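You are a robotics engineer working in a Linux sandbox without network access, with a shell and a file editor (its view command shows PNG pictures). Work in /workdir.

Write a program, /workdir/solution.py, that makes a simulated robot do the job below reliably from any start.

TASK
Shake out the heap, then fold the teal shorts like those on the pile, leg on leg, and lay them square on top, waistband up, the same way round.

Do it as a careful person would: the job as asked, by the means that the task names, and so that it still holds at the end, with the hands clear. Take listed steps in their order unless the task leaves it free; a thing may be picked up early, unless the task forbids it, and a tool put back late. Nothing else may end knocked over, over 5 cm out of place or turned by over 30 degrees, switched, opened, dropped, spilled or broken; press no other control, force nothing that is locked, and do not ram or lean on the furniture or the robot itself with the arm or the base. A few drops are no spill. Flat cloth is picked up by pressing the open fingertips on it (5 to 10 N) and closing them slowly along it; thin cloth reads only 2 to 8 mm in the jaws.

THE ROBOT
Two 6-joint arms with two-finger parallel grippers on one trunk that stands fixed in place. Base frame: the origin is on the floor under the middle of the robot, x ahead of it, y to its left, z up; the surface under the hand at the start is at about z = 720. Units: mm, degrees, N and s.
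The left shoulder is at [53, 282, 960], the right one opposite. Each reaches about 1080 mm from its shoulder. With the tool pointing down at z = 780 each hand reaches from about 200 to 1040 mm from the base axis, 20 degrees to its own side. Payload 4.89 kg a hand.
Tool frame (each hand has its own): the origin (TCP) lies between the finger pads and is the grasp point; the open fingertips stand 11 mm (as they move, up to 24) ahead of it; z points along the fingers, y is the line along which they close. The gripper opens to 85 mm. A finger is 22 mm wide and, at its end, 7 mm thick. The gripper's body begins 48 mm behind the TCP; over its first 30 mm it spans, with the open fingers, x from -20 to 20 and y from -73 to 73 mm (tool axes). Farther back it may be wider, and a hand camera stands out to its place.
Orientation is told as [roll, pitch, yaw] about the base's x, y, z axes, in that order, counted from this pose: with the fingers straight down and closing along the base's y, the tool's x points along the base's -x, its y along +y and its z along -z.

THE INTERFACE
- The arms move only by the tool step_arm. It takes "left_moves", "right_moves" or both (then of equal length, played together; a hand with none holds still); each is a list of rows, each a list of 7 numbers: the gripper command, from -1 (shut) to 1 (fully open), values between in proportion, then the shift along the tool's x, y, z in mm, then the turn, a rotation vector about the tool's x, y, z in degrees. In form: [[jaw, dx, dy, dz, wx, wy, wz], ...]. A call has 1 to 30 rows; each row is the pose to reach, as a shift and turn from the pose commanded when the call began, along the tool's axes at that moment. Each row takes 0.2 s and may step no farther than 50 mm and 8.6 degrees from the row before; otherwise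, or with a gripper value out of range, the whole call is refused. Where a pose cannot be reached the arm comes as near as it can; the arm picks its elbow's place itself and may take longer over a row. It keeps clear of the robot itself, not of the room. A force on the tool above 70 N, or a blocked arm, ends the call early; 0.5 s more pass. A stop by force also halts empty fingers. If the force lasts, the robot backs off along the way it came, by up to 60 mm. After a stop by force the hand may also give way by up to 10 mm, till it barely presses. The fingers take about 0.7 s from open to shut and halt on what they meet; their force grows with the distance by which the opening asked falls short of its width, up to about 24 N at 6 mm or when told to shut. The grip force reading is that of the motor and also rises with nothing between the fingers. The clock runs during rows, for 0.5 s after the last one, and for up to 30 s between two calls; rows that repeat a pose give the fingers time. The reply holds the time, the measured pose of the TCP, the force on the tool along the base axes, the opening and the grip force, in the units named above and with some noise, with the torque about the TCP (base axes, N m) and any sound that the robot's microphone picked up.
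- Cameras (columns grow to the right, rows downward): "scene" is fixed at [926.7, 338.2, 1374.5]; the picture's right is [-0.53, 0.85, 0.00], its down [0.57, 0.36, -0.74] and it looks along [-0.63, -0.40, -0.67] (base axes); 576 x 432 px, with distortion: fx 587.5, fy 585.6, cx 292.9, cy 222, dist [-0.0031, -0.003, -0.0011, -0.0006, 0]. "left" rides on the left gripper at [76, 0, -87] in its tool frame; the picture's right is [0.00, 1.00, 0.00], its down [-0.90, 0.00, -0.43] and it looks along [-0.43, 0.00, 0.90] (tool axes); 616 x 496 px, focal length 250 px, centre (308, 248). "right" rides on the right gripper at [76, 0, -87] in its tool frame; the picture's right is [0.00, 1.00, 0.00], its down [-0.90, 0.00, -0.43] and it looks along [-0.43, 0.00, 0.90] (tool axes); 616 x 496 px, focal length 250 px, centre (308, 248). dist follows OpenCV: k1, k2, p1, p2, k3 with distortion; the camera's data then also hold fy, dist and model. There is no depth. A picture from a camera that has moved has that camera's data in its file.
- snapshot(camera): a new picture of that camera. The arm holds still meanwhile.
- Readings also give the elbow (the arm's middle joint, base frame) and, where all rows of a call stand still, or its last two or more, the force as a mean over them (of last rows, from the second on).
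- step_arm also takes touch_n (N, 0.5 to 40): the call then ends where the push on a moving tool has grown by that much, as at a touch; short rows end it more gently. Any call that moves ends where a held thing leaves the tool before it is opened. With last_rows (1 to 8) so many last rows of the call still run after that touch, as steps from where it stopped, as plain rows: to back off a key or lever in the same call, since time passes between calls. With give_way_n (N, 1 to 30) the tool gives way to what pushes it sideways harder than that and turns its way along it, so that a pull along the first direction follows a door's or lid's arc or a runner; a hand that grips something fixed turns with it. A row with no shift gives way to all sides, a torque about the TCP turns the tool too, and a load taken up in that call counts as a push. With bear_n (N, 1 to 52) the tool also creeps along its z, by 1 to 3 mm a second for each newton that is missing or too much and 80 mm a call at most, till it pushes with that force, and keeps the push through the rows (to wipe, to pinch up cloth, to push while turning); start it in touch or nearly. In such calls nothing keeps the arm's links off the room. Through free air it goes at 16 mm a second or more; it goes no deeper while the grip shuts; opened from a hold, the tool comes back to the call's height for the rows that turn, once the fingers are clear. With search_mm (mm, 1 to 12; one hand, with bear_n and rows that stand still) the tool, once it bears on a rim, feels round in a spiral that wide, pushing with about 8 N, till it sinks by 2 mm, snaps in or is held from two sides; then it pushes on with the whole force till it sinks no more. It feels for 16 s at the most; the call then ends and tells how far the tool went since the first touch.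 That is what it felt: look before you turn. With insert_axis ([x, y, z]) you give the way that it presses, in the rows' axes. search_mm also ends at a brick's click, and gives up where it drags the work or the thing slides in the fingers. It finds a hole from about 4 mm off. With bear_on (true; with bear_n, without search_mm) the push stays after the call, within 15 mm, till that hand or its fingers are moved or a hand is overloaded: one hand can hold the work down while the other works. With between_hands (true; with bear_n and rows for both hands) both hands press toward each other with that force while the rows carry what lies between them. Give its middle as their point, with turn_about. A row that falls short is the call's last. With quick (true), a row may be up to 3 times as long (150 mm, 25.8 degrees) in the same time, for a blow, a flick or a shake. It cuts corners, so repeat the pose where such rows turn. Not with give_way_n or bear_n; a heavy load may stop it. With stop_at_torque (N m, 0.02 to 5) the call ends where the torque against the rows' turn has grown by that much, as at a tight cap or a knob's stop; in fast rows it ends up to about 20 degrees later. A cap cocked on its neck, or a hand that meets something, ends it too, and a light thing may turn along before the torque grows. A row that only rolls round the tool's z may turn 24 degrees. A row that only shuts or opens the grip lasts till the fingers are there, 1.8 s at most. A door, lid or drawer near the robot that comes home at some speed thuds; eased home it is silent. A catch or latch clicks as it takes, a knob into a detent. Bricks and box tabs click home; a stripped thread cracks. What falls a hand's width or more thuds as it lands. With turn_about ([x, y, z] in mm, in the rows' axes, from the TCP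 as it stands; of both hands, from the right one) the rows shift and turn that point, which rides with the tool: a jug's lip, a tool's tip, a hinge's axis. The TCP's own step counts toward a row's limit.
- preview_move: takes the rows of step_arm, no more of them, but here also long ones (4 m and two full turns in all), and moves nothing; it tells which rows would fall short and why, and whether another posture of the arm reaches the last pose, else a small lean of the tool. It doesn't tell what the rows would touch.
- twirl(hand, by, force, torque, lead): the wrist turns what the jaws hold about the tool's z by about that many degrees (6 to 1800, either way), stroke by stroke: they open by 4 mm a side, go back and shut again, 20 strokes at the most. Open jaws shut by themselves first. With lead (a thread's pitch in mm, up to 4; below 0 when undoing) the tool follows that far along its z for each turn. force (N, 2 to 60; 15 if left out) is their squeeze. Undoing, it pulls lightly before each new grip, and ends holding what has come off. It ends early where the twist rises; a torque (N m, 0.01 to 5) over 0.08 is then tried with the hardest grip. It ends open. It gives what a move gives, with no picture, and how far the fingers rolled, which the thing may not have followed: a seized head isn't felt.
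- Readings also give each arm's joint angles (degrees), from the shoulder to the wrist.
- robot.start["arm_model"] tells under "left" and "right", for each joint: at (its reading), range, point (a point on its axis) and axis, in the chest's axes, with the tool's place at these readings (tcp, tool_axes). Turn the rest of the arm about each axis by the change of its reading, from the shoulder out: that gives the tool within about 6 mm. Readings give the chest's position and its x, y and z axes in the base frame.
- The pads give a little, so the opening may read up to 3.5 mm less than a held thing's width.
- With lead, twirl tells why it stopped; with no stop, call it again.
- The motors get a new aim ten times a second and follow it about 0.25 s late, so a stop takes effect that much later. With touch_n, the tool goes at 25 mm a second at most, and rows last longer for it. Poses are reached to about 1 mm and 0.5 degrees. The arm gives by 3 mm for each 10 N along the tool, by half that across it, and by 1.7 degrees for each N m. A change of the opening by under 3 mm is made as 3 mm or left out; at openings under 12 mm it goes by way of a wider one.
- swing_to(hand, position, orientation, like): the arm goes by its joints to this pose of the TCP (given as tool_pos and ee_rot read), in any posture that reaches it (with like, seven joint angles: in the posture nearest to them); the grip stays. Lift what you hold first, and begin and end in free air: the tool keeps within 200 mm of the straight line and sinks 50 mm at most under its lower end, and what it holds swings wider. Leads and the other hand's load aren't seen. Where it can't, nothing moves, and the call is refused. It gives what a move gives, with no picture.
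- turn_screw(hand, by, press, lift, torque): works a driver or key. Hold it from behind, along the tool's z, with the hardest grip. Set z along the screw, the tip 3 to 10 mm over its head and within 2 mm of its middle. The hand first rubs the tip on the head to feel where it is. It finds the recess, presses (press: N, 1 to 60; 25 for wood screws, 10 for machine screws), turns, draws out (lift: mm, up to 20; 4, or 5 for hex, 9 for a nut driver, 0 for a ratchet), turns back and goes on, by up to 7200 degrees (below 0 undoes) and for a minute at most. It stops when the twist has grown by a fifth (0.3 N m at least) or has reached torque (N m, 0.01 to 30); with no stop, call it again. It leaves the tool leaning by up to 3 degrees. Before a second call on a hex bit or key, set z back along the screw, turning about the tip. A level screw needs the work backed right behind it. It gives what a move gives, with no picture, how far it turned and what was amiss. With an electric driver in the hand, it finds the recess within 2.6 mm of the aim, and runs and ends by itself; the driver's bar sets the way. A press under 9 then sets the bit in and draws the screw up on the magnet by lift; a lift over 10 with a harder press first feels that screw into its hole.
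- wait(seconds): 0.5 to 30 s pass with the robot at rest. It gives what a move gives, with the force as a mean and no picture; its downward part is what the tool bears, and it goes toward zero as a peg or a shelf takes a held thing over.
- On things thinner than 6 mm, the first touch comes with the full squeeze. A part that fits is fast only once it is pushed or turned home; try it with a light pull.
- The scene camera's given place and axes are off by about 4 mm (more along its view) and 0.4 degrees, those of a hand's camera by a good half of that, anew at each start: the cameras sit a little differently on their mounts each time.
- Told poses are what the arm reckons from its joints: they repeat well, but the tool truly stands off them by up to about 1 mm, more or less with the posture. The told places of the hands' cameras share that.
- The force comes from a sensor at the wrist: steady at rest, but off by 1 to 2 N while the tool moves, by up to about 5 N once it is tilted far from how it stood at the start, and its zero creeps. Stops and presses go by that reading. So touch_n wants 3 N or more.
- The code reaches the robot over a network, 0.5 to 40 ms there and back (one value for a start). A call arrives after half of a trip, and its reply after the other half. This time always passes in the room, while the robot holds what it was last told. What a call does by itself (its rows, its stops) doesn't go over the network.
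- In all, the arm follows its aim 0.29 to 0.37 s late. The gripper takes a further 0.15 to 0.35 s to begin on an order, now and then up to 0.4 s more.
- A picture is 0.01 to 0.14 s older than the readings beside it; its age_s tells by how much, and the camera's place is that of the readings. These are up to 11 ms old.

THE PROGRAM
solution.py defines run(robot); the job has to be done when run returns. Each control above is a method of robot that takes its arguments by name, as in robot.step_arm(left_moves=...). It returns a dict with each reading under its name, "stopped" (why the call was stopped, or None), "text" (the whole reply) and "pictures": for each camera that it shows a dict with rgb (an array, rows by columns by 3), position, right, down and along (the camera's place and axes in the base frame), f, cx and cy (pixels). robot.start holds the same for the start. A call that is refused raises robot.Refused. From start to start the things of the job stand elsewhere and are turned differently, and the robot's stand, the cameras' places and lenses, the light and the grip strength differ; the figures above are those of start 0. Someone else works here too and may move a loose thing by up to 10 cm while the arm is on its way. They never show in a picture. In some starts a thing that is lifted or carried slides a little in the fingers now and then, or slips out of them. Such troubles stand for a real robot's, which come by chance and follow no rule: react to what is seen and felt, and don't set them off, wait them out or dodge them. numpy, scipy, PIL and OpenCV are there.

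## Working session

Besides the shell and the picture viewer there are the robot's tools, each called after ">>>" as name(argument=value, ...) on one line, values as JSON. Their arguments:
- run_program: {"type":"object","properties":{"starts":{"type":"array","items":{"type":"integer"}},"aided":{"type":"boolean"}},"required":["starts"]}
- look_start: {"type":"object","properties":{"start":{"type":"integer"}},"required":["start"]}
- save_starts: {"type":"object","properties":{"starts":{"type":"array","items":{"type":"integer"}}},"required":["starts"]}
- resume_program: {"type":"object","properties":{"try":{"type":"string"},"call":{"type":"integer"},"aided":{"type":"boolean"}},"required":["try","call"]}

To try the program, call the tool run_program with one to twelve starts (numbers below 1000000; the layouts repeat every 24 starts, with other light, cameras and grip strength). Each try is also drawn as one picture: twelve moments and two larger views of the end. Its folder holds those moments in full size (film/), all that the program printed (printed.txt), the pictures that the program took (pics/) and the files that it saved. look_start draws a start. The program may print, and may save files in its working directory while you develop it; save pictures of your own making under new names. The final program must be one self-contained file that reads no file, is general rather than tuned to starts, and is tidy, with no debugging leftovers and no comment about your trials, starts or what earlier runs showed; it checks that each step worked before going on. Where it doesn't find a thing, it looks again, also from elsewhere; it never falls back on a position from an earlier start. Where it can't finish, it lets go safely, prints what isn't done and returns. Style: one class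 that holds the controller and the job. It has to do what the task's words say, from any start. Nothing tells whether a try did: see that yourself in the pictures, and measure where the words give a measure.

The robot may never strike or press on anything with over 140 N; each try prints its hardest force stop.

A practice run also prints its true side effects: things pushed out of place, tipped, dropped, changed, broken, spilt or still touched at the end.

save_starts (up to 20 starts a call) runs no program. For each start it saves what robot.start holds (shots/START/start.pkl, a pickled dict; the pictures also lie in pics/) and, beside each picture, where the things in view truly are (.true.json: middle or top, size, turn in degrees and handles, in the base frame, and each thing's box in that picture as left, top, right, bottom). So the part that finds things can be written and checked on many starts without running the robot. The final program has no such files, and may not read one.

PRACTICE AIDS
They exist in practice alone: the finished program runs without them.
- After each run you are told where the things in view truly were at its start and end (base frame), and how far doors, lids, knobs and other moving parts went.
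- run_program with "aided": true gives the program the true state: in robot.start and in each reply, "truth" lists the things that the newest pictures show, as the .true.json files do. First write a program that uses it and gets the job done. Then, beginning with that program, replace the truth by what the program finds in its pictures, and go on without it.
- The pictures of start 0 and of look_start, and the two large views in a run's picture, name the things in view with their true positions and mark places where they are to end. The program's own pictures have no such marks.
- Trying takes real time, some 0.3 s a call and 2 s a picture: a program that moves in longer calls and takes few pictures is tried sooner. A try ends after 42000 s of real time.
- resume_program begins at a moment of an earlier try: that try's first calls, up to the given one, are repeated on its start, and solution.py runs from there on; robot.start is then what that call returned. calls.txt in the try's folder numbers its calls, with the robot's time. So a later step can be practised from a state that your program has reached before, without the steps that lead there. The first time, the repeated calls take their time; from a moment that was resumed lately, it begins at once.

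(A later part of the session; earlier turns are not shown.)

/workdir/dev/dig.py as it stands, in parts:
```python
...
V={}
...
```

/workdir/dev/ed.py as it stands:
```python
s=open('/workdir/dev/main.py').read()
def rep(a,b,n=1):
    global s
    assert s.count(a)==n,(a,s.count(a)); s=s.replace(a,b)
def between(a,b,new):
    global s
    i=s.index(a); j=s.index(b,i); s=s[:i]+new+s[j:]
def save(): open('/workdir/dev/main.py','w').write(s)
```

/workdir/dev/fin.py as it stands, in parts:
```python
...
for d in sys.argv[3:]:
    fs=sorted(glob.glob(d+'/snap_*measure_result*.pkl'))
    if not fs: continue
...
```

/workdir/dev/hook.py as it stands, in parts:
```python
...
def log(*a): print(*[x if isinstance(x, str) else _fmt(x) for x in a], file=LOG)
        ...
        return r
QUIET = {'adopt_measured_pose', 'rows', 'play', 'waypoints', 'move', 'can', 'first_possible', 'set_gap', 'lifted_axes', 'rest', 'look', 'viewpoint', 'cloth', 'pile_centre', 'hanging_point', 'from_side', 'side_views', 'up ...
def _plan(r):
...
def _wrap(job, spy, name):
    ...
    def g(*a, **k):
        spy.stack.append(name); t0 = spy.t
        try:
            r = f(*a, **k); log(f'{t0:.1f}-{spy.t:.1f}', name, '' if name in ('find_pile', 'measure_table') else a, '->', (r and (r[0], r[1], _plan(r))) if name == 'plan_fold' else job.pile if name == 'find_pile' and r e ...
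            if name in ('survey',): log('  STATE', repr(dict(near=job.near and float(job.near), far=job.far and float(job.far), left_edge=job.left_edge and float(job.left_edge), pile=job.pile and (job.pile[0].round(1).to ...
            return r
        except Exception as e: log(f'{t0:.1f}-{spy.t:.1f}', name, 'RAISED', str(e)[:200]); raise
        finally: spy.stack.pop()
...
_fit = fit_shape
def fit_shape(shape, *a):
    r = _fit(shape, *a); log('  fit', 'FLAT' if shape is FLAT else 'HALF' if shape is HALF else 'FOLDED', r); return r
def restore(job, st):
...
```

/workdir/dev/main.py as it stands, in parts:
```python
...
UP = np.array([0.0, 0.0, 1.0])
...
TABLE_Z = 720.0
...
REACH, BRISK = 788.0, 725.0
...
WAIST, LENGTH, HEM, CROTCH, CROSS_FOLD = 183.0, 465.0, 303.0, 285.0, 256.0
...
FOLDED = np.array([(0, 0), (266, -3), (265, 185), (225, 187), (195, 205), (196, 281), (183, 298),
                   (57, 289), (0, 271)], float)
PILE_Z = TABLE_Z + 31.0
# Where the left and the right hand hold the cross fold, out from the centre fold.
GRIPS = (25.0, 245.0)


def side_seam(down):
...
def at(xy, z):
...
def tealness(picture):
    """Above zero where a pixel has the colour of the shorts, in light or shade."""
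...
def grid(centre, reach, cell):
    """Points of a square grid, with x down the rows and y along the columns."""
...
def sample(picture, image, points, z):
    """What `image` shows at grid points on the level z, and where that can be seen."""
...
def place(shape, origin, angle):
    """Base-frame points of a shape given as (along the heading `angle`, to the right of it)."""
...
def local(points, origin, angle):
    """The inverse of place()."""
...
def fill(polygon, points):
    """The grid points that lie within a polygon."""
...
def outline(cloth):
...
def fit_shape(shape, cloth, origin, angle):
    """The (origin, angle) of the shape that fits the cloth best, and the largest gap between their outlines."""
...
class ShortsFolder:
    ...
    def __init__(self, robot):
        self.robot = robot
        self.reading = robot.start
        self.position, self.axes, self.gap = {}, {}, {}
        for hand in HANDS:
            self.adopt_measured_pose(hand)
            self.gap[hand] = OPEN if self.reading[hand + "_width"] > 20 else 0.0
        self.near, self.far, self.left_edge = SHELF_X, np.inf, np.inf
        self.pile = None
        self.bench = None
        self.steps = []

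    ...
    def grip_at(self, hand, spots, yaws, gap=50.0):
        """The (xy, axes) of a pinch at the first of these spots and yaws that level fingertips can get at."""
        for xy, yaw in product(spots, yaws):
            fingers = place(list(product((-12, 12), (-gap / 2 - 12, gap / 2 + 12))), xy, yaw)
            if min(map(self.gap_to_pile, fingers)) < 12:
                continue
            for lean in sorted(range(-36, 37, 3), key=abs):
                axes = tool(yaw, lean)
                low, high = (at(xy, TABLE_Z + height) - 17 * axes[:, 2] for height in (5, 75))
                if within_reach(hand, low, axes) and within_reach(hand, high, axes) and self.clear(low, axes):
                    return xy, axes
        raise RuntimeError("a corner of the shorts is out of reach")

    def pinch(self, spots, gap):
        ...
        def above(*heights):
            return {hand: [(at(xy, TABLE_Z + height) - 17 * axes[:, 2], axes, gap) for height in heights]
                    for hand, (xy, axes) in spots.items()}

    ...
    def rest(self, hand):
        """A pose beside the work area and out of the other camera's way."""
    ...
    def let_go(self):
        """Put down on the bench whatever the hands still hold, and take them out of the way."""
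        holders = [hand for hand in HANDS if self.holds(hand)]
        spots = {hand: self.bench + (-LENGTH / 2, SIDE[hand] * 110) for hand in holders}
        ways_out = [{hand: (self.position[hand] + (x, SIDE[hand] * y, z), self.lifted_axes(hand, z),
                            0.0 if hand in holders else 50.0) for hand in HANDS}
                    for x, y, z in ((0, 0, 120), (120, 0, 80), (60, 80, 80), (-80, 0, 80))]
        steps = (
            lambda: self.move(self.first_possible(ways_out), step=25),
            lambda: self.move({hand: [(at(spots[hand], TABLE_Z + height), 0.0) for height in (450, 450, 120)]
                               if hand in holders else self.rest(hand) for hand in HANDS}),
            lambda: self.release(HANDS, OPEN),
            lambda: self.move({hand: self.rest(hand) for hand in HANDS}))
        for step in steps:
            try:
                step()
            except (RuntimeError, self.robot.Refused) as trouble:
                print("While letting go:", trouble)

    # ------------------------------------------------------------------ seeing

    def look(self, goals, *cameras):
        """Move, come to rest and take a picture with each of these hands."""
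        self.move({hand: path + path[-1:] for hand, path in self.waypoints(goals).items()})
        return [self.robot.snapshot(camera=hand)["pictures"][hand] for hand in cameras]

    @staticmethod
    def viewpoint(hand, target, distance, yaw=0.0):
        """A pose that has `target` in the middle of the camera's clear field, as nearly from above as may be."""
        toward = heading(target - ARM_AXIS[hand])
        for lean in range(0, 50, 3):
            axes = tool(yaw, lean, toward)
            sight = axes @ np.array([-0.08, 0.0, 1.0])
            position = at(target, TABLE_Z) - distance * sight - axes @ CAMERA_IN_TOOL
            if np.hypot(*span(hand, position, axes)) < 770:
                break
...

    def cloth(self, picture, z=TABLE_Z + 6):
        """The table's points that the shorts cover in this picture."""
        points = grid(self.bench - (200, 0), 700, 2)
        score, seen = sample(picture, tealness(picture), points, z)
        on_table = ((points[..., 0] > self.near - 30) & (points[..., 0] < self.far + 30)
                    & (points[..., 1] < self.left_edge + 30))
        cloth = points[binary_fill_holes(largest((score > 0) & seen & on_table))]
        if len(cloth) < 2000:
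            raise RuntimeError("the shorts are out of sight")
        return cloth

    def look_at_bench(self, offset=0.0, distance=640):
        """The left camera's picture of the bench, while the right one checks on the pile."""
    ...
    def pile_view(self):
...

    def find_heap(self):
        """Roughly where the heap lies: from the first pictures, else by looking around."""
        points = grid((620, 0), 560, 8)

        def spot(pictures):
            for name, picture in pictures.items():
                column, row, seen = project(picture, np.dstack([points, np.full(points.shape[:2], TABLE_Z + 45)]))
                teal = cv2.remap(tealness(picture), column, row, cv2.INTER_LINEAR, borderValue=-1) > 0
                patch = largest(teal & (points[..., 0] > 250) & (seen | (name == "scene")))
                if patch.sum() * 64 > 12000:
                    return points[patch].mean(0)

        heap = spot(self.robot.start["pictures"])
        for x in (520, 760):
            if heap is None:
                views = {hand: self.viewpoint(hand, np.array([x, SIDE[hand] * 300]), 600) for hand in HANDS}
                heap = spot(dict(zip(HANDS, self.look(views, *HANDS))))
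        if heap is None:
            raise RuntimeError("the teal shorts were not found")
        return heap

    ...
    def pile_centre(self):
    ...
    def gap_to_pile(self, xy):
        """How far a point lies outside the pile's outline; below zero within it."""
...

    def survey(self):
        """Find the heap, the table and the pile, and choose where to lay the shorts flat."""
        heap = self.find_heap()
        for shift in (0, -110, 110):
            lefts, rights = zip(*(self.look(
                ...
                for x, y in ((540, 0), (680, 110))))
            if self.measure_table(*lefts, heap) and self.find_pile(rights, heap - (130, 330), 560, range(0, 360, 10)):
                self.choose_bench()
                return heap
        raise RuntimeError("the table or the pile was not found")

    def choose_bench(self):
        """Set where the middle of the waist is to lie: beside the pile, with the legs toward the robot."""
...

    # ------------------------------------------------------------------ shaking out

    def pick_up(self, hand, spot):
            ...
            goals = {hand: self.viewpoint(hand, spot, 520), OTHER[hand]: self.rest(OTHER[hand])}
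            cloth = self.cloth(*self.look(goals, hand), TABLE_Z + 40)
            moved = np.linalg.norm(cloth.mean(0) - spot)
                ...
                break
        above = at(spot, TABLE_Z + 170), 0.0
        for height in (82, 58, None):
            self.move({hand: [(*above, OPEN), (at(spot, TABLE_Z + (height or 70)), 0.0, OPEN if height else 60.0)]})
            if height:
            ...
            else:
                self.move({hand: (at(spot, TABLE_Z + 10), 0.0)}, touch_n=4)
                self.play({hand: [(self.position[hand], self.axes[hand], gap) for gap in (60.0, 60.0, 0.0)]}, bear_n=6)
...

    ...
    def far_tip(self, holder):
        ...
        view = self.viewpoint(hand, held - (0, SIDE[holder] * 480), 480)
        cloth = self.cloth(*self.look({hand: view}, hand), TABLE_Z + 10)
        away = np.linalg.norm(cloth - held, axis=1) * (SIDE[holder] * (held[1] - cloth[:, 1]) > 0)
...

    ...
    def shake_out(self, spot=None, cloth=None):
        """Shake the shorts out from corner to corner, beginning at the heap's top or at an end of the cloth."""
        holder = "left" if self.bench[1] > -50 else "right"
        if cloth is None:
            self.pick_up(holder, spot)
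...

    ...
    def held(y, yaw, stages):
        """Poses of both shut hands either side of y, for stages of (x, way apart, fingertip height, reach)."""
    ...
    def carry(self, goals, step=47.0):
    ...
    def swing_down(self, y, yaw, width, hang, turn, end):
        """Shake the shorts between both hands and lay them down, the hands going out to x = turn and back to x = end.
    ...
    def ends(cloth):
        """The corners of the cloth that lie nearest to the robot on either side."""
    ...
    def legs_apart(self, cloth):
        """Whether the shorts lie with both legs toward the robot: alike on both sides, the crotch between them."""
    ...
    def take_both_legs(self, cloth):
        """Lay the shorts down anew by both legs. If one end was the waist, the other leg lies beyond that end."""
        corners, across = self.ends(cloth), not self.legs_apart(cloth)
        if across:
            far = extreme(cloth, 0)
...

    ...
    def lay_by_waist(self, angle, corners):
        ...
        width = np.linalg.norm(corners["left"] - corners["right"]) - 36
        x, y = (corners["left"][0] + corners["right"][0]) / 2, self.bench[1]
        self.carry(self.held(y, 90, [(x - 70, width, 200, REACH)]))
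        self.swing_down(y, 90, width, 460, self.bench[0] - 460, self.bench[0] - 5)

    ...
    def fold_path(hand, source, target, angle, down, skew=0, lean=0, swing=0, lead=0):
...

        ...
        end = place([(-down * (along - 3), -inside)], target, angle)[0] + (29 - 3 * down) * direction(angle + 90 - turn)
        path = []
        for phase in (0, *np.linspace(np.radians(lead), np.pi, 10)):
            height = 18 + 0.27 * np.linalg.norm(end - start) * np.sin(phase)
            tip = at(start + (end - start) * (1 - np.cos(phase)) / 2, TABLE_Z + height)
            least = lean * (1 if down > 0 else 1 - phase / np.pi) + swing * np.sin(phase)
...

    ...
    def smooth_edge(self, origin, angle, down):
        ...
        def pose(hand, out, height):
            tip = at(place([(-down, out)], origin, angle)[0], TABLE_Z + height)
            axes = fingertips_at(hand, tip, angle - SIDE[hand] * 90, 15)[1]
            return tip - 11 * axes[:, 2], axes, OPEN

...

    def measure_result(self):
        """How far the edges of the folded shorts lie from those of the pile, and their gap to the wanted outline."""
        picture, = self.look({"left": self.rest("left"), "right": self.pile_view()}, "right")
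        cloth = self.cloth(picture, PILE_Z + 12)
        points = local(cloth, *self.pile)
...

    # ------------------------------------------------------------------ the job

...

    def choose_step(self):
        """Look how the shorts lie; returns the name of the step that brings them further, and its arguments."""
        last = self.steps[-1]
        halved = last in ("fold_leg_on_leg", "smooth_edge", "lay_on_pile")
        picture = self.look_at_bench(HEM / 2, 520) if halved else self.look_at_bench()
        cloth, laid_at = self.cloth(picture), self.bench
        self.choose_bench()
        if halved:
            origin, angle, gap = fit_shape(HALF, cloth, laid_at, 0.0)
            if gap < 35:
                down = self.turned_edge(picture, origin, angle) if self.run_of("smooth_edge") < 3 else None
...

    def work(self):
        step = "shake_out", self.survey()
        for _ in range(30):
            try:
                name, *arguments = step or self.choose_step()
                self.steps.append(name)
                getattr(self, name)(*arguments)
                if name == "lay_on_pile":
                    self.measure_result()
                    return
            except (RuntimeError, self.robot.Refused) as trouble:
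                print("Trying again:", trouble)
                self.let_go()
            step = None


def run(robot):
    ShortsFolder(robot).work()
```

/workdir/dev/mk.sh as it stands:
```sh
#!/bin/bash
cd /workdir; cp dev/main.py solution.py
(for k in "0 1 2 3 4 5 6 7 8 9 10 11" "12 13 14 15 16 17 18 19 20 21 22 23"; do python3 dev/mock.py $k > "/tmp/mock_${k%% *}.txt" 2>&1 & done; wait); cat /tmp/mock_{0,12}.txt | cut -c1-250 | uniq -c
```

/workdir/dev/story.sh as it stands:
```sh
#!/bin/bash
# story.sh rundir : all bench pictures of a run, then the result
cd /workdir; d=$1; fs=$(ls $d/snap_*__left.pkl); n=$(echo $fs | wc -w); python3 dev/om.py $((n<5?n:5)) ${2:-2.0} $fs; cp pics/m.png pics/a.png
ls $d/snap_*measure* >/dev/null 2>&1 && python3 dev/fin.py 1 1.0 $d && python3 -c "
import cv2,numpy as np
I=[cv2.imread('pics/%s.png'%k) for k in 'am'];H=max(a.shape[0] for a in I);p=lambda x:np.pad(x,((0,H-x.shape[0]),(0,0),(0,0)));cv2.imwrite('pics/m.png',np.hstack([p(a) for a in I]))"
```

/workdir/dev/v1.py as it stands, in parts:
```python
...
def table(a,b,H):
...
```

```bash
cd /workdir && cp dev/main.py dev/main_v4.py && cat > /tmp/e1.py <<'EOF'
exec(open('/workdir/dev/ed.py').read())
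# pinching on the pile as well as on the table
rep('''            fingers = place(list(product((-12, 12), (-gap / 2 - 12, gap / 2 + 12))), xy, yaw)
            if min(map(self.gap_to_pile, fingers)) < 12:
                continue
''','''            if self.finger_room(xy, yaw, gap) < 12:
                continue
''')
rep('''at(xy, TABLE_Z + height) - 17 * axes[:, 2] for height in (5, 75))''','''at(xy, self.level(xy) + height) - 17 * axes[:, 2] for height in (5, 75))''')
rep('''[(at(xy, TABLE_Z + height) - 17 * axes[:, 2], axes, gap) for height in heights]''','''[(at(xy, self.level(xy) + height) - 17 * axes[:, 2], axes, gap) for height in heights]''')
rep('''    def survey(self):''','''    def finger_room(self, xy, yaw, gap):
        """How far open fingers at this place keep from the pile's edge, be they on the pile or beside it."""
        fingers = place(list(product((-12, 12), (-gap / 2 - 12, gap / 2 + 12))), xy, yaw)
        gaps = [self.gap_to_pile(corner) for corner in fingers]
        return max(min(gaps), -max(gaps))

    def level(self, xy, radius=0.0):
        """The height of the pile if it comes within this radius of a point, else that of the table."""
        return PILE_Z if self.gap_to_pile(xy) < radius else TABLE_Z

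    def survey(self):''')
between('    def cloth(self','        on_table =','''    def cloth(self, picture, height=6):
        """The points that the shorts cover in this picture, taken to lie this high over the table or the pile."""
        points = grid(self.bench - (200, 0), 700, 2)
        on_pile = np.minimum(3 * cv2.blur(fill(place(FOLDED, *self.pile), points) * 1.0, (31, 31)), 1)
        score, seen = sample(picture, tealness(picture), points, TABLE_Z + height + (PILE_Z - TABLE_Z) * on_pile)
''')
rep("self.cloth(*self.look(goals, hand), TABLE_Z + 40)","self.cloth(*self.look(goals, hand), 40)")
rep("self.cloth(*self.look({hand: view}, hand), TABLE_Z + 10)","self.cloth(*self.look({hand: view}, hand), 10)")
rep("self.cloth(picture, PILE_Z + 12)","self.cloth(picture, 12)")
rep('''        above = at(spot, TABLE_Z + 170), 0.0
''','''        level = self.level(spot, 55)
        above = at(spot, level + 170), 0.0
''')
rep("(at(spot, TABLE_Z + (height or 70)), 0.0","(at(spot, level + (height or 70)), 0.0")
rep("(at(spot, TABLE_Z + 10), 0.0)}, touch_n=4)","(at(spot, level + 10), 0.0)}, touch_n=4)")
rep('''    # ------------------------------------------------------------------ shaking out
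''','''    def shift_bench_for_folding(self):
        """Where the right hand could not reach across the bench, let the right leg lie on the pile."""
        def room(bench):
            return min(40, *(self.finger_room(bench - (CROSS_FOLD, out), 90, 70) for out in GRIPS))

        self.choose_bench()
        if self.bench[1] > 290:
            benches = [np.array([x, y], float) for y, x in product((205, 225, 185, 245), (850, 870, 830, 890, 810))
                       if self.near + LENGTH + 20 < x < self.far - 80]
            self.bench = max(benches, key=room, default=self.bench)

    # ------------------------------------------------------------------ shaking out
''')
rep('''        holder = "left" if self.bench[1] > -50 else "right"
''','''        self.choose_bench()
        holder = "left" if self.bench[1] > -50 else "right"
''')
rep('''        corners, across = self.ends(cloth), not self.legs_apart(cloth)
''','''        self.choose_bench()
        corners, across = self.ends(cloth), not self.legs_apart(cloth)
''')
rep('''        x, y = (corners["left"][0] + corners["right"][0]) / 2, self.bench[1]
        self.carry(self.held(y, 90, [(x - 70, width, 200, REACH)]))
        self.swing_down(y, 90, width, 460,''','''        x, y = (corners["left"] + corners["right"]) / 2
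        self.carry(self.held(y, 90, [(x - 70, width, 200, REACH)]))
        self.shift_bench_for_folding()
        self.swing_down(self.bench[1], 90, width, 460,''')
rep('''    @staticmethod
    def fold_path(hand,''','''    def fold_path(self, hand,''')
rep('''        path = []
        for phase in (0, *np''','''        first, last = at(start, self.level(start)), at(end, self.level(end, 40))
        path = []
        for phase in (0, *np''')
rep("tip = at(start + (end - start) * (1 - np.cos(phase)) / 2, TABLE_Z + height)","tip = first + (last - first) * (1 - np.cos(phase)) / 2 + height * UP")
rep('''            tip = at(place([(-down, out)], origin, angle)[0], TABLE_Z + height)
''','''            spot = place([(-down, out)], origin, angle)[0]
            tip = at(spot, self.level(spot, 55) + height)
''')
# the final check and the job
between('    def measure_result(self):','    # ------------------------------------------------------------------ the job','''    def lies_neatly(self):
        """Whether the shorts on the pile match the pairs under them in their edges, size and outline."""
        picture, = self.look({"left": self.rest("left"), "right": self.pile_view()}, "right")
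        cloth = self.cloth(picture, 12)
        points = local(cloth, *self.pile)
        low, high = points.min(0) - FOLDED.min(0), points.max(0) - FOLDED.max(0)
        return np.abs([low, high, high - low]).max() < 23 and fit_shape(FOLDED, cloth, *self.pile)[2] < 40

''')
between('        halved = last in','        if halved:','''        halved = last in ("fold_leg_on_leg", "smooth_edge", "lay_on_pile")
        picture = self.look_at_bench(HEM / 2, 520) if halved else self.look_at_bench()
        try:
            cloth = self.cloth(picture)
        except RuntimeError:
            return "shake_out", self.find_heap({})
''')
rep("cloth, laid_at, 0.0)","cloth, self.bench, 0.0)",2)
rep('''    def find_heap(self):
        """Roughly where the heap lies: from the first pictures, else by looking around."""''','''    def find_heap(self, pictures):
        """Roughly where the heap lies: from these pictures, else by looking around."""''')
rep("        def spot(pictures):\n            for name, picture in pictures.items():","        def spot(shots):\n            for name, picture in shots.items():")
rep('heap = spot(self.robot.start["pictures"])','heap = spot(pictures)')
rep('heap = self.find_heap()','heap = self.find_heap(self.robot.start["pictures"])')
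between('    def work(self):','def run(robot):','''    def work(self):
        """Take step after step, with a look in between, until the shorts lie neatly on the pile."""
        try:
            step = "shake_out", self.survey()
        except self.troubles as trouble:
            print("Not done: the shorts are neither shaken out nor folded, as", trouble)
            return
        for steps_left in range(MOST_STEPS, 0, -1):
            try:
                name, *arguments = step or self.choose_step()
                step = None
                self.steps.append(name)
                getattr(self, name)(*arguments)
                if name == "lay_on_pile":
                    if self.lies_neatly():
                        print("Done: the shorts lie folded on the pile.")
                        return
                    if steps_left < 8:
                        print("Not done: the shorts are on the pile, but not neatly.")
                        return
                    print("Trying again: the shorts do not lie neatly on the pile")
                    step = "shake_out", self.pile_centre()
            except self.troubles as trouble:
                print("Trying again:", trouble)
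                self.let_go()
        print("Not done: the shorts are not folded and not on the pile.")


''')
rep("        self.reading = robot.start\n","        self.troubles = RuntimeError, ValueError, robot.Refused\n        self.reading = robot.start\n")
rep("except (RuntimeError, self.robot.Refused) as trouble:","except self.troubles as trouble:")
rep('GRIPS = (25.0, 245.0)\n','GRIPS = (25.0, 245.0)\nMOST_STEPS = 36\n')
save()
h=open('/workdir/dev/hook.py').read()
h=h.replace("'measure_result'","'lies_neatly'").replace("'choose_step', 'held'","'choose_step', 'held', 'level', 'finger_room'")
h=h.replace("r = _fit(shape, *a); log(","r = _fit(shape, *a); P = local(a[0], *a[1:]); shape is FOLDED and log('  edges', P.min(0) - FOLDED.min(0), P.max(0) - FOLDED.max(0)); log(")
open('/workdir/dev/hook.py','w').write(h)
EOF
python3 /tmp/e1.py && sed -i 's/snap_\*measure_result\*/snap_*lies_neatly*/' dev/fin.py && sed -i 's/snap_\*measure\*/snap_*lies_neatly*/' dev/story.sh && sed -i 's/np.abs(\[low, high, high - low\]).max() < 23 and fit_shape(FOLDED, cloth, \*self.pile)\[2\] < 40/fit_shape(FOLDED, cloth, *self.pile)[2] < 40 and np.abs([low, high, high - low]).max() < 23/' dev/main.py && time dev/mk.sh
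```

```text
      1 Done: the shorts lie folded on the pile.
      1 0 done 143 74 [850. 275.]
      1 Done: the shorts lie folded on the pile.
      1 1 done 133 66 [876. 110.]
      1 Done: the shorts lie folded on the pile.
      1 2 done 133 66 [850. 145.]
      1 Done: the shorts lie folded on the pile.
      1 3 done 131 66 [890. 205.]
      1 Done: the shorts lie folded on the pile.
      1 4 done 134 66 [830.  78.]
      1 Done: the shorts lie folded on the pile.
      1 5 done 133 66 [826. 110.]
      1 Done: the shorts lie folded on the pile.
      1 6 done 132 66 [850. 175.]
      1 Done: the shorts lie folded on the pile.
      1 7 done 132 66 [850.  79.]
      1 Done: the shorts lie folded on the pile.
      1 8 done 133 66 [830. 102.]
      1 Done: the shorts lie folded on the pile.
      1 9 done 132 66 [850. 106.]
      1 Done: the shorts lie folded on the pile.
      1 10 done 144 74 [850. 262.]
      1 Done: the shorts lie folded on the pile.
      1 11 done 132 66 [850. 150.]
      1 Done: the shorts lie folded on the pile.
      1 12 done 134 66 [ 850. -114.] ('reach', 'right', ['carry', 'fold_leg_on_leg'], [400.0, -316.0, 859.0], [147.0, 99.0])
      1 Done: the shorts lie folded on the pile.
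      1 13 done 132 66 [850.  60.]
      1 Done: the shorts lie folded on the pile.
      1 14 done 132 66 [850. 197.]
      1 Done: the shorts lie folded on the pile.
      1 15 done 132 66 [850. 114.]
      1 Done: the shorts lie folded on the pile.
      1 16 done 133 66 [850. 151.]
      1 Done: the shorts lie folded on the pile.
      1 17 done 133 66 [850. 138.]
      1 Done: the shorts lie folded on the pile.
      1 18 done 130 66 [850. 205.]
      1 Done: the shorts lie folded on the pile.
      1 19 done 133 66 [818. 202.]
      1 Done: the shorts lie folded on the pile.
      1 20 done 132 66 [822. 203.]
      1 Done: the shorts lie folded on the pile.
      1 21 done 132 66 [850. 229.]
      1 Done: the shorts lie folded on the pile.
      1 22 done 132 66 [944. 143.]
      1 Done: the shorts lie folded on the pile.
      1 23 done 132 66 [850. 200.]
real	0m24.422s
user	0m41.433s
sys	0m4.166s
```

```bash
cd /workdir && cat dev/main.py dev/hook.py > solution.py
```

```text
(no output)
```

>>> run_program(starts=[72,75,90,82,73,84,94,76,79,85,92,93], aided=true)

```text
start 72: the program ran to its end; ended at 421 s after 241 calls; force stops 10, the hardest at 99 N; side effects: none; picture: runs/045_start72/film.png
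truly, at the start (base frame, mm): teal shorts middle [591.0, 151.0, 752.0], its own corners (two of the hem, then the upper outer ends) [[582.0, 199.0, 721.0], [483.0, 148.0, 721.0], [512.0, 36.0, 725.0], [648.0, 69.0, 723.0]], the middle of its top edge [529.0, 97.0, 721.0], 18% lying open; folded grey shorts middle [417.0, -249.0, 744.0], turned -74.0 degrees; folded blue shorts middle [404.0, -245.0, 728.0], turned -75.0 degrees
truly, at the end (base frame, mm): teal shorts middle [407.0, -232.0, 763.0], its own corners (two of the hem, then the upper outer ends) [[525.0, -363.0, 752.0], [515.0, -346.0, 782.0], [554.0, -194.0, 747.0], [553.0, -269.0, 777.0]], the middle of its top edge [508.0, -95.0, 773.0], 31% lying open; folded grey shorts middle [417.0, -249.0, 744.0], turned -74.0 degrees; folded blue shorts middle [404.0, -245.0, 728.0], turned -75.0 degrees
e neatly on the pile
Trying again: an arm fell short of its goal
Trying again: stopped in row 12 (right hand): the force on the tool passed its limit at 80 N (the readings are from after the stop) (hand on the other arm); the commanded pose is now the measured one
Trying again: stopped in row 12 (right hand): the force on the tool passed its limit at 78 N (the readings are from after the stop) (hand on the other arm); the commanded pose is now the measured one
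Trying again: stopped in row 12 (right hand): the force on the tool passed its limit at 79 N (the readings are from after the stop) (hand on the other arm); the commanded pose is now the measured one
While letting go: an arm fell short of its goal
Trying again: stopped in row 12 (left hand): the force on the tool passed its limit at 86 N (the readings are from after the stop) (hand on the other arm); the commanded pose is now the measured one
While letting go: an arm fell short of its goal
Trying again: stopped in row 12 (right hand): the force on the tool passed its limit at 99 N (the readings are from after the stop) (hand on the other arm); the commanded pose is now the measured one
Trying again: an arm fell short of its goal
While letting go: an arm fell short of its goal
Trying again: stopped in row 12 (right hand): the force on the tool passed its limit at 98 N (the readings are from after the stop) (hand on the other arm); the commanded pose is now the measured one
While letting go: an arm fell short of its goal
Trying again: stopped in row 12 (left hand): the force on the tool passed its limit at 96 N (the readings are from after the stop) (hand on the other arm); the commanded pose is now the measured one
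While letting go: an arm fell short of its goal
Trying again: stopped in row 12 (right hand): the force on the tool passed its limit at 87 N (the readings are from after the stop) (hand on the other arm); the commanded pose is now the measured one
Trying again: an arm fell short of its goal
While letting go: an arm fell short of its goal
Trying again: stopped in row 12 (right hand): the force on the tool passed its limit at 86 N (the readings are from after the stop) (hand on the other arm); the commanded pose is now the measured one
While letting go: an arm fell short of its goal
Trying again: stopped in row 12 (right hand): the force on the tool passed its limit at 88 N (the readings are from after the stop) (hand on the other arm); the commanded pose is now the measured one
EXC time cap

start 75: the program ran to its end; ended at 421 s after 187 calls; force stops 0; side effects: wj shorts is still touched; picture: runs/045_start75/film.png
truly, at the start (base frame, mm): teal shorts middle [543.0, 215.0, 752.0], its own corners (two of the hem, then the upper outer ends) [[573.0, 254.0, 721.0], [469.0, 294.0, 721.0], [405.0, 197.0, 725.0], [520.0, 118.0, 723.0]], the middle of its top edge [462.0, 226.0, 721.0], 18% lying open; folded grey shorts middle [409.0, -184.0, 744.0], turned -85.0 degrees; folded blue shorts middle [400.0, -186.0, 728.0], turned -86.0 degrees
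truly, at the end (base frame, mm): teal shorts middle [546.0, 334.0, 780.0], its own corners (two of the hem, then the upper outer ends) [[331.0, 55.0, 734.0], [313.0, 597.0, 736.0], [677.0, 526.0, 934.0], [672.0, 172.0, 925.0]], the middle of its top edge [721.0, 344.0, 914.0], 61% lying open
Trying again: stopped in row 3 (left hand): the held thing left the tool; the commanded pose is now the measured one
Trying again: a hand would come too near to the furniture
EXC time cap

start 90: the program ran to its end; ended at 423 s after 196 calls; force stops 0; side effects: wj shorts is still touched; picture: runs/045_start90/film.png
truly, at the start (base frame, mm): teal shorts middle [680.0, 356.0, 752.0], its own corners (two of the hem, then the upper outer ends) [[692.0, 404.0, 721.0], [581.0, 400.0, 721.0], [559.0, 287.0, 725.0], [696.0, 257.0, 723.0]], the middle of its top edge [600.0, 334.0, 721.0], 18% lying open; folded grey shorts middle [554.0, -70.0, 744.0], turned -92.0 degrees; folded blue shorts middle [543.0, -74.0, 728.0], turned -93.0 degrees
truly, at the end (base frame, mm): teal shorts middle [643.0, 218.0, 1313.0], its own corners (two of the hem, then the upper outer ends) [[588.0, 315.0, 1073.0], [547.0, 216.0, 1344.0], [605.0, 193.0, 1271.0], [720.0, 234.0, 1116.0]], the middle of its top edge [669.0, 108.0, 1219.0], 12% lying open; folded grey shorts middle [554.0, -70.0, 744.0], turned -92.0 degrees; folded blue shorts middle [543.0, -74.0, 728.0], turned -93.0 degrees
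Trying again: row 4 steps farther than a row can; nothing moved
Trying again: stopped in row 3 (left hand): the held thing left the tool; the commanded pose is now the measured one
Trying again: row 4 steps farther than a row can; nothing moved
Trying again: row 4 steps farther than a row can; nothing moved
Trying again: row 4 steps farther than a row can; nothing moved
EXC time cap

start 82: the program ran to its end; ended at 420 s after 237 calls; force stops 2, the hardest at 92 N; side effects: none; picture: runs/045_start82/film.png
truly, at the start (base frame, mm): teal shorts middle [561.0, 138.0, 752.0], its own corners (two of the hem, then the upper outer ends) [[575.0, 185.0, 721.0], [463.0, 186.0, 721.0], [437.0, 73.0, 725.0], [573.0, 39.0, 723.0]], the middle of its top edge [480.0, 119.0, 721.0], 18% lying open; folded grey shorts middle [366.0, -259.0, 744.0], turned -76.0 degrees; folded blue shorts middle [356.0, -256.0, 728.0], turned -77.0 degrees
truly, at the end (base frame, mm): teal shorts middle [356.0, -240.0, 762.0], its own corners (two of the hem, then the upper outer ends) [[477.0, -361.0, 761.0], [433.0, -360.0, 759.0], [498.0, -272.0, 780.0], [513.0, -234.0, 758.0]], the middle of its top edge [481.0, -106.0, 770.0], 31% lying open
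Trying again: an arm fell short of its goal
Trying again: the shorts do not lie neatly on the pile
Trying again: an arm fell short of its goal
Trying again: an arm fell short of its goal
While letting go: an arm fell short of its goal
Trying again: stopped in row 12 (right hand): the force on the tool passed its limit at 92 N (the readings are from after the stop) (hand on the other arm); the commanded pose is now the measured one
While letting go: an arm fell short of its goal
Trying again: stopped in row 12 (right hand): the force on the tool passed its limit at 92 N (the readings are from after the stop) (hand on the other arm); the commanded pose is now the measured one
Trying again: an arm fell short of its goal
While letting go: an arm fell short of its goal
Trying again: an arm fell short of its goal
Trying again: an arm fell short of its goal
EXC time cap

start 73: the program ran to its end; ended at 256 s after 116 calls; force stops 0; side effects: none; picture: runs/045_start73/film.png
truly, at the start (base frame, mm): teal shorts middle [766.0, -14.0, 752.0], its own corners (two of the hem, then the upper outer ends) [[776.0, 34.0, 721.0], [665.0, 25.0, 721.0], [648.0, -89.0, 725.0], [786.0, -112.0, 723.0]], the middle of its top edge [687.0, -39.0, 721.0], 18% lying open; folded grey shorts middle [599.0, -413.0, 744.0], turned -98.0 degrees; folded blue shorts middle [588.0, -410.0, 728.0], turned -99.0 degrees
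truly, at the end (base frame, mm): teal shorts middle [594.0, -387.0, 763.0], its own corners (two of the hem, then the upper outer ends) [[673.0, -551.0, 774.0], [646.0, -555.0, 761.0], [715.0, -445.0, 789.0], [731.0, -436.0, 765.0]], the middle of its top edge [750.0, -295.0, 769.0], 31% lying open; folded grey shorts middle [599.0, -413.0, 744.0], turned -98.0 degrees; folded blue shorts middle [588.0, -410.0, 728.0], turned -99.0 degrees
Done: the shorts lie folded on the pile.

start 84: the program ran to its end; ended at 202 s after 93 calls; force stops 0; side effects: none; picture: runs/045_start84/film.png
truly, at the start (base frame, mm): teal shorts middle [595.0, -290.0, 752.0], its own corners (two of the hem, then the upper outer ends) [[603.0, -241.0, 721.0], [493.0, -254.0, 721.0], [480.0, -369.0, 725.0], [619.0, -387.0, 723.0]], the middle of its top edge [517.0, -318.0, 721.0], 18% lying open; folded grey shorts middle [463.0, -694.0, 744.0], turned -75.0 degrees; folded blue shorts middle [452.0, -691.0, 728.0], turned -76.0 degrees
truly, at the end (base frame, mm): teal shorts middle [439.0, -678.0, 763.0], its own corners (two of the hem, then the upper outer ends) [[574.0, -804.0, 765.0], [538.0, -816.0, 762.0], [575.0, -684.0, 785.0], [584.0, -679.0, 759.0]], the middle of its top edge [550.0, -529.0, 772.0], 30% lying open; folded grey shorts middle [463.0, -694.0, 744.0], turned -75.0 degrees; folded blue shorts middle [452.0, -691.0, 728.0], turned -76.0 degrees
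Done: the shorts lie folded on the pile.

start 94: the program ran to its end; ended at 420 s after 194 calls; force stops 0; side effects: wj shorts is still touched; picture: runs/045_start94/film.png
truly, at the start (base frame, mm): teal shorts middle [784.0, 21.0, 752.0], its own corners (two of the hem, then the upper outer ends) [[802.0, 67.0, 721.0], [691.0, 77.0, 721.0], [655.0, -32.0, 725.0], [786.0, -79.0, 723.0]], the middle of its top edge [702.0, 10.0, 721.0], 18% lying open; folded grey shorts middle [660.0, -373.0, 744.0], turned -87.0 degrees; folded blue shorts middle [650.0, -377.0, 728.0], turned -88.0 degrees
truly, at the end (base frame, mm): teal shorts middle [673.0, 154.0, 742.0], its own corners (two of the hem, then the upper outer ends) [[664.0, 25.0, 755.0], [660.0, -82.0, 733.0], [745.0, 353.0, 722.0], [730.0, 255.0, 774.0]], the middle of its top edge [702.0, 286.0, 737.0], 24% lying open; folded grey shorts middle [660.0, -373.0, 744.0], turned -87.0 degrees; folded blue shorts middle [650.0, -377.0, 728.0], turned -88.0 degrees
Trying again: an arm fell short of its goal
While letting go: the arms can't reach the place
Trying again: an arm fell short of its goal
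EXC time cap

start 76: the program ran to its end; ended at 191 s after 89 calls; force stops 0; side effects: none; picture: runs/045_start76/film.png
truly, at the start (base frame, mm): teal shorts middle [577.0, 4.0, 752.0], its own corners (two of the hem, then the upper outer ends) [[582.0, 53.0, 721.0], [473.0, 32.0, 721.0], [469.0, -84.0, 725.0], [608.0, -91.0, 723.0]], the middle of its top edge [502.0, -30.0, 721.0], 18% lying open
truly, at the end (base frame, mm): teal shorts middle [299.0, -415.0, 763.0], its own corners (two of the hem, then the upper outer ends) [[337.0, -567.0, 753.0], [374.0, -575.0, 761.0], [451.0, -449.0, 743.0], [443.0, -460.0, 769.0]], the middle of its top edge [442.0, -281.0, 775.0], 31% lying open; folded grey shorts middle [309.0, -432.0, 744.0], turned -89.0 degrees; folded blue shorts middle [298.0, -438.0, 728.0], turned -90.0 degrees
Done: the shorts lie folded on the pile.

start 79: the program ran to its end; ended at 421 s after 180 calls; force stops 0; side effects: wj shorts is still touched; picture: runs/045_start79/film.png
truly, at the start (base frame, mm): teal shorts middle [567.0, -66.0, 752.0], its own corners (two of the hem, then the upper outer ends) [[585.0, -20.0, 721.0], [474.0, -10.0, 721.0], [438.0, -120.0, 725.0], [570.0, -166.0, 723.0]], the middle of its top edge [485.0, -77.0, 721.0], 18% lying open; folded grey shorts middle [373.0, -434.0, 744.0], turned -88.0 degrees; folded blue shorts middle [363.0, -438.0, 728.0], turned -89.0 degrees
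truly, at the end (base frame, mm): teal shorts middle [518.0, 95.0, 1218.0], its own corners (two of the hem, then the upper outer ends) [[490.0, -70.0, 1381.0], [571.0, 238.0, 1395.0], [507.0, 249.0, 1057.0], [391.0, -54.0, 1070.0]], the middle of its top edge [478.0, 70.0, 1000.0], 22% lying open
EXC time cap

start 85: the program ran to its end; ended at 242 s after 109 calls; force stops 0; side effects: none; picture: runs/045_start85/film.png
truly, at the start (base frame, mm): teal shorts middle [617.0, -28.0, 752.0], its own corners (two of the hem, then the upper outer ends) [[620.0, 22.0, 721.0], [511.0, -2.0, 721.0], [510.0, -118.0, 725.0], [650.0, -122.0, 723.0]], the middle of its top edge [542.0, -63.0, 721.0], 18% lying open; folded grey shorts middle [468.0, -489.0, 744.0], turned -100.0 degrees; folded blue shorts middle [459.0, -484.0, 728.0], turned -101.0 degrees
truly, at the end (base frame, mm): teal shorts middle [460.0, -473.0, 763.0], its own corners (two of the hem, then the upper outer ends) [[505.0, -651.0, 761.0], [484.0, -617.0, 755.0], [580.0, -541.0, 785.0], [594.0, -545.0, 767.0]], the middle of its top edge [631.0, -389.0, 770.0], 30% lying open; folded grey shorts middle [468.0, -489.0, 744.0], turned -100.0 degrees; folded blue shorts middle [459.0, -484.0, 728.0], turned -101.0 degrees
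Done: the shorts lie folded on the pile.

start 92: the program ran to its end; ended at 422 s after 181 calls; force stops 2, the hardest at 172 N; side effects: none; picture: runs/045_start92/film.png
truly, at the start (base frame, mm): teal shorts middle [545.0, 104.0, 752.0], its own corners (two of the hem, then the upper outer ends) [[565.0, 150.0, 721.0], [454.0, 163.0, 721.0], [415.0, 54.0, 725.0], [546.0, 5.0, 723.0]], the middle of its top edge [463.0, 95.0, 721.0], 18% lying open; folded grey shorts middle [338.0, -301.0, 744.0], turned -96.0 degrees; folded blue shorts middle [326.0, -300.0, 728.0], turned -97.0 degrees
truly, at the end (base frame, mm): teal shorts middle [623.0, 82.0, 728.0], its own corners (two of the hem, then the upper outer ends) [[407.0, -52.0, 739.0], [401.0, -76.0, 736.0], [860.0, 35.0, 725.0], [832.0, 59.0, 760.0]], the middle of its top edge [860.0, 190.0, 744.0], 45% lying open; folded grey shorts middle [338.0, -301.0, 744.0], turned -96.0 degrees; folded blue shorts middle [326.0, -300.0, 728.0], turned -97.0 degrees
Trying again: a hand would come too near to the furniture
EXC time cap

start 93: the program ran to its end; ended at 363 s after 168 calls; force stops 0; side effects: none; picture: runs/045_start93/film.png
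truly, at the start (base frame, mm): teal shorts middle [644.0, 70.0, 752.0], its own corners (two of the hem, then the upper outer ends) [[642.0, 119.0, 721.0], [537.0, 83.0, 721.0], [549.0, -32.0, 725.0], [688.0, -20.0, 723.0]], the middle of its top edge [574.0, 26.0, 721.0], 18% lying open; folded grey shorts middle [470.0, -293.0, 744.0], turned -75.0 degrees; folded blue shorts middle [459.0, -289.0, 728.0], turned -76.0 degrees
truly, at the end (base frame, mm): teal shorts middle [459.0, -277.0, 763.0], its own corners (two of the hem, then the upper outer ends) [[555.0, -411.0, 755.0], [574.0, -420.0, 762.0], [616.0, -272.0, 743.0], [603.0, -294.0, 765.0]], the middle of its top edge [565.0, -122.0, 780.0], 30% lying open; folded grey shorts middle [470.0, -293.0, 744.0], turned -75.0 degrees; folded blue shorts middle [459.0, -289.0, 728.0], turned -76.0 degrees
Done: the shorts lie folded on the pile.
```

```bash
cd /workdir && python3 dev/dig.py 045 && grep -h -A1 "edges" runs/045_*/log.txt | grep -v '^--' && grep -n '!!' runs/045_start92/log.txt runs/045_start94/log.txt runs/045_start75/log.txt| cut -c1-400 && python3 dev/fin.py 4 1.0 runs/045_*
```

```text
start72 SO W FL[10:23] FOLD HA[12:19] SM HA[14:14] SM HA[16:27] PILE FO[19:29] !pick_up:an arm fell short of its goal | !pick_up:stopped in row 12 (right hand): the force on  | !pick_up:stopped in row 12 (right hand): the force on  | !pick_up:stopped in row 12 (right hand): the force on  | !pick_up:stopped in row 12 (left hand): the force on t | !pick_up:stopped in row 12 (right hand): the force on  | !pick_up:an arm fell short of its goal | !pick_up:stopped in row 12 (right hand): the force on  | !pick_up:stopped in row 12 (left hand): the force on t | !pick_up:stopped in row 12 (right hand): the force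 on  | !pick_up:an arm fell short of its goal | !pick_up:stopped in row 12 (right hand): the force on  | !pick_up:stopped in row 12 (right hand): the force on  t 417
start73 SO SO W FL[13:15] FOLD HA[15:19] SM HA[17:17] PILE FO[20:35] t 255
start75 !shake:stopped in row 3 (left hand): the held thing  | SO SO SO W FL[21:41] W FL[23:55] !lay_by_waist:a hand would come too near to the furniture | FL[25:55] SO !swing_down:time cap t 410
start76 SO W FL[10:19] FOLD HA[12:15] PILE FO[15:23] t 190
start79 SO SO B W FL[15:24] FOLD HA[17:13] SM HA[19:48] !shake:time cap t 409
start82 SO W FL[10:14] IN !fold_leg_on_leg:an arm fell short of its goal | HA[14:168] FL[14:148] SO W FL[19:17] FOLD HA[21:12] PILE FO[24:23] !pick_up:an arm fell short of its goal | !pick_up:an arm fell short of its goal | !pick_up:stopped in row 12 (right hand): the force on  | !pick_up:stopped in row 12 (right hand): the force on  | !pick_up:an arm fell short of its goal | !pick_up:an arm fell short of its goal | !pick_up:an arm fell short of its goal t 409
start84 SO W FL[10:20] FOLD HA[12:15] SM HA[14:11] PILE FO[17:36] t 201
start85 SO SO W FL[13:15] FOLD HA[15:21] PILE FO[18:14] t 242
start90 !swing_down:row 4 steps farther than a row can; nothing m | !shake:stopped in row 3 (left hand): the held thing  | !swing_down:row 4 steps farther than a row can; nothing m | !swing_down:row 4 steps farther than a row can; nothing m | !swing_down:row 4 steps farther than a row can; nothing m | !shake:time cap t 409
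start92 !pinch_tips:stopped in row 9 (right hand): the force on t SO SO W FL[16:73] W FL[18:80] !lay_by_waist:a hand would come too near to the furniture | FL[20:79] SO W FL[25:24] FOLD HA[27:49] FL[27:341] !pick_up:time cap t 413
start93 SO W FL[10:20] FOLD HA[12:30] SM HA[14:40] SO W FL[21:23] FOLD HA[23:25] SM HA[25:21] PILE FO[28:20] t 363
start94 SO B W FL[13:14] !fold_leg_on_leg:an arm fell short of its goal | HA[15:200] FL[15:374] SO W FL[22:42] W FL[24:18] !fold_leg_on_leg:an arm fell short of its goal | HA[26:327] FL[26:364] !pick_up:time cap t 414
{None: 51}
  edges [4, -14] [9, 17]
  fit FOLDED ([257, -148], 17, 29)
  edges [2, -14] [7, 7]
  fit FOLDED ([487, -248], -6.31, 35)
  edges [-5, -9] [9, 14]
  fit FOLDED ([178, -293], 1.36, 23)
  edges [1, -1] [24, -6]
  fit FOLDED ([215, -139], 12, 23)
  edges [-7, -3] [-4, 2]
  fit FOLDED ([285, -582], 15, 36)
  edges [1, -2] [9, 7]
  fit FOLDED ([366, -321], -11, 14)
  edges [-3, -7] [14, 12]
  fit FOLDED ([307, -185], 15, 20)
runs/045_start92/log.txt:19:  !! pinch_tips stopped in row 9 (right hand): the force on the tool passed its limit at 172 N (the readings are from after the stop); the commanded pose is now the measured one
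runs/045_start92/log.txt:25:  !! pinch_tips stopped in row 9 (right hand): the force on the tool passed its limit at 132 N (the readings are from after the stop); the commanded pose is now the measured one
runs/045_start92/log.txt:31:  !! pinch_tips stopped in row 1 (right hand): the force on the tool changed by as much as was asked; the commanded pose now lies on the row's line, as far along as the tool got
runs/045_start92/log.txt:84:  !! lay_by_waist stopped in row 1 (left hand): the force on the tool changed by as much as was asked; the commanded pose now lies on the row's line, as far along as the tool got
runs/045_start92/log.txt:118:  !! fold_leg_on_leg stopped in row 1 (right hand): the force on the tool changed by as much as was asked; the commanded pose now lies on the row's line, as far along as the tool got
runs/045_start94/log.txt:35:  !! pinch_tips stopped in row 1 (left hand): the force on the tool changed by as much as was asked; the commanded pose now lies on the row's line, as far along as the tool got
runs/045_start94/log.txt:47:  !! lay_by_waist stopped in row 1 (right hand): the force on the tool changed by as much as was asked; the commanded pose now lies on the row's line, as far along as the tool got
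runs/045_start94/log.txt:58:  !! fold_leg_on_leg stopped in row 1 (right hand): the force on the tool changed by as much as was asked; the commanded pose now lies on the row's line, as far along as the tool got
runs/045_start94/log.txt:61:  !! fold_leg_on_leg None right hand out of reach, approached as far as the arm can: row 5 (row 5: the arm would meet the other arm; short by 14.0 mm and 2.0 degrees)
runs/045_start94/log.txt:95:  !! lay_by_waist stopped in row 1 (right hand): the force on the tool changed by as much as was asked; the commanded pose now lies on the row's line, as far along as the tool got
runs/045_start94/log.txt:106:  !! lay_by_waist stopped in row 1 (right hand): the force on the tool changed by as much as was asked; the commanded pose now lies on the row's line, as far along as the tool got
runs/045_start94/log.txt:117:  !! fold_leg_on_leg stopped in row 1 (right hand): the force on the tool changed by as much as was asked; the commanded pose now lies on the row's line, as far along as the tool got
runs/045_start94/log.txt:120:  !! fold_leg_on_leg None right hand out of reach, approached as far as the arm can: row 6 (row 6: the arm would meet the other arm; short by 15.0 mm and 2.0 degrees)
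runs/045_start75/log.txt:9:  !! shake stopped in row 3 (left hand): the held thing left the tool; the commanded pose is now the measured one
runs/045_start75/log.txt:44:  !! pinch_tips stopped in row 1 (right hand): the force on the tool changed by as much as was asked; the commanded pose now lies on the row's line, as far along as the tool got
runs/045_start75/log.txt:88:  !! lay_by_waist stopped in row 1 (left hand): the force on the tool changed by as much as was asked; the commanded pose now lies on the row's line, as far along as the tool got
runs/045_start75/log.txt:99:  !! lay_by_waist stopped in row 1 (right hand): the force on the tool changed by as much as was asked; the commanded pose now lies on the row's line, as far along as the tool got
```

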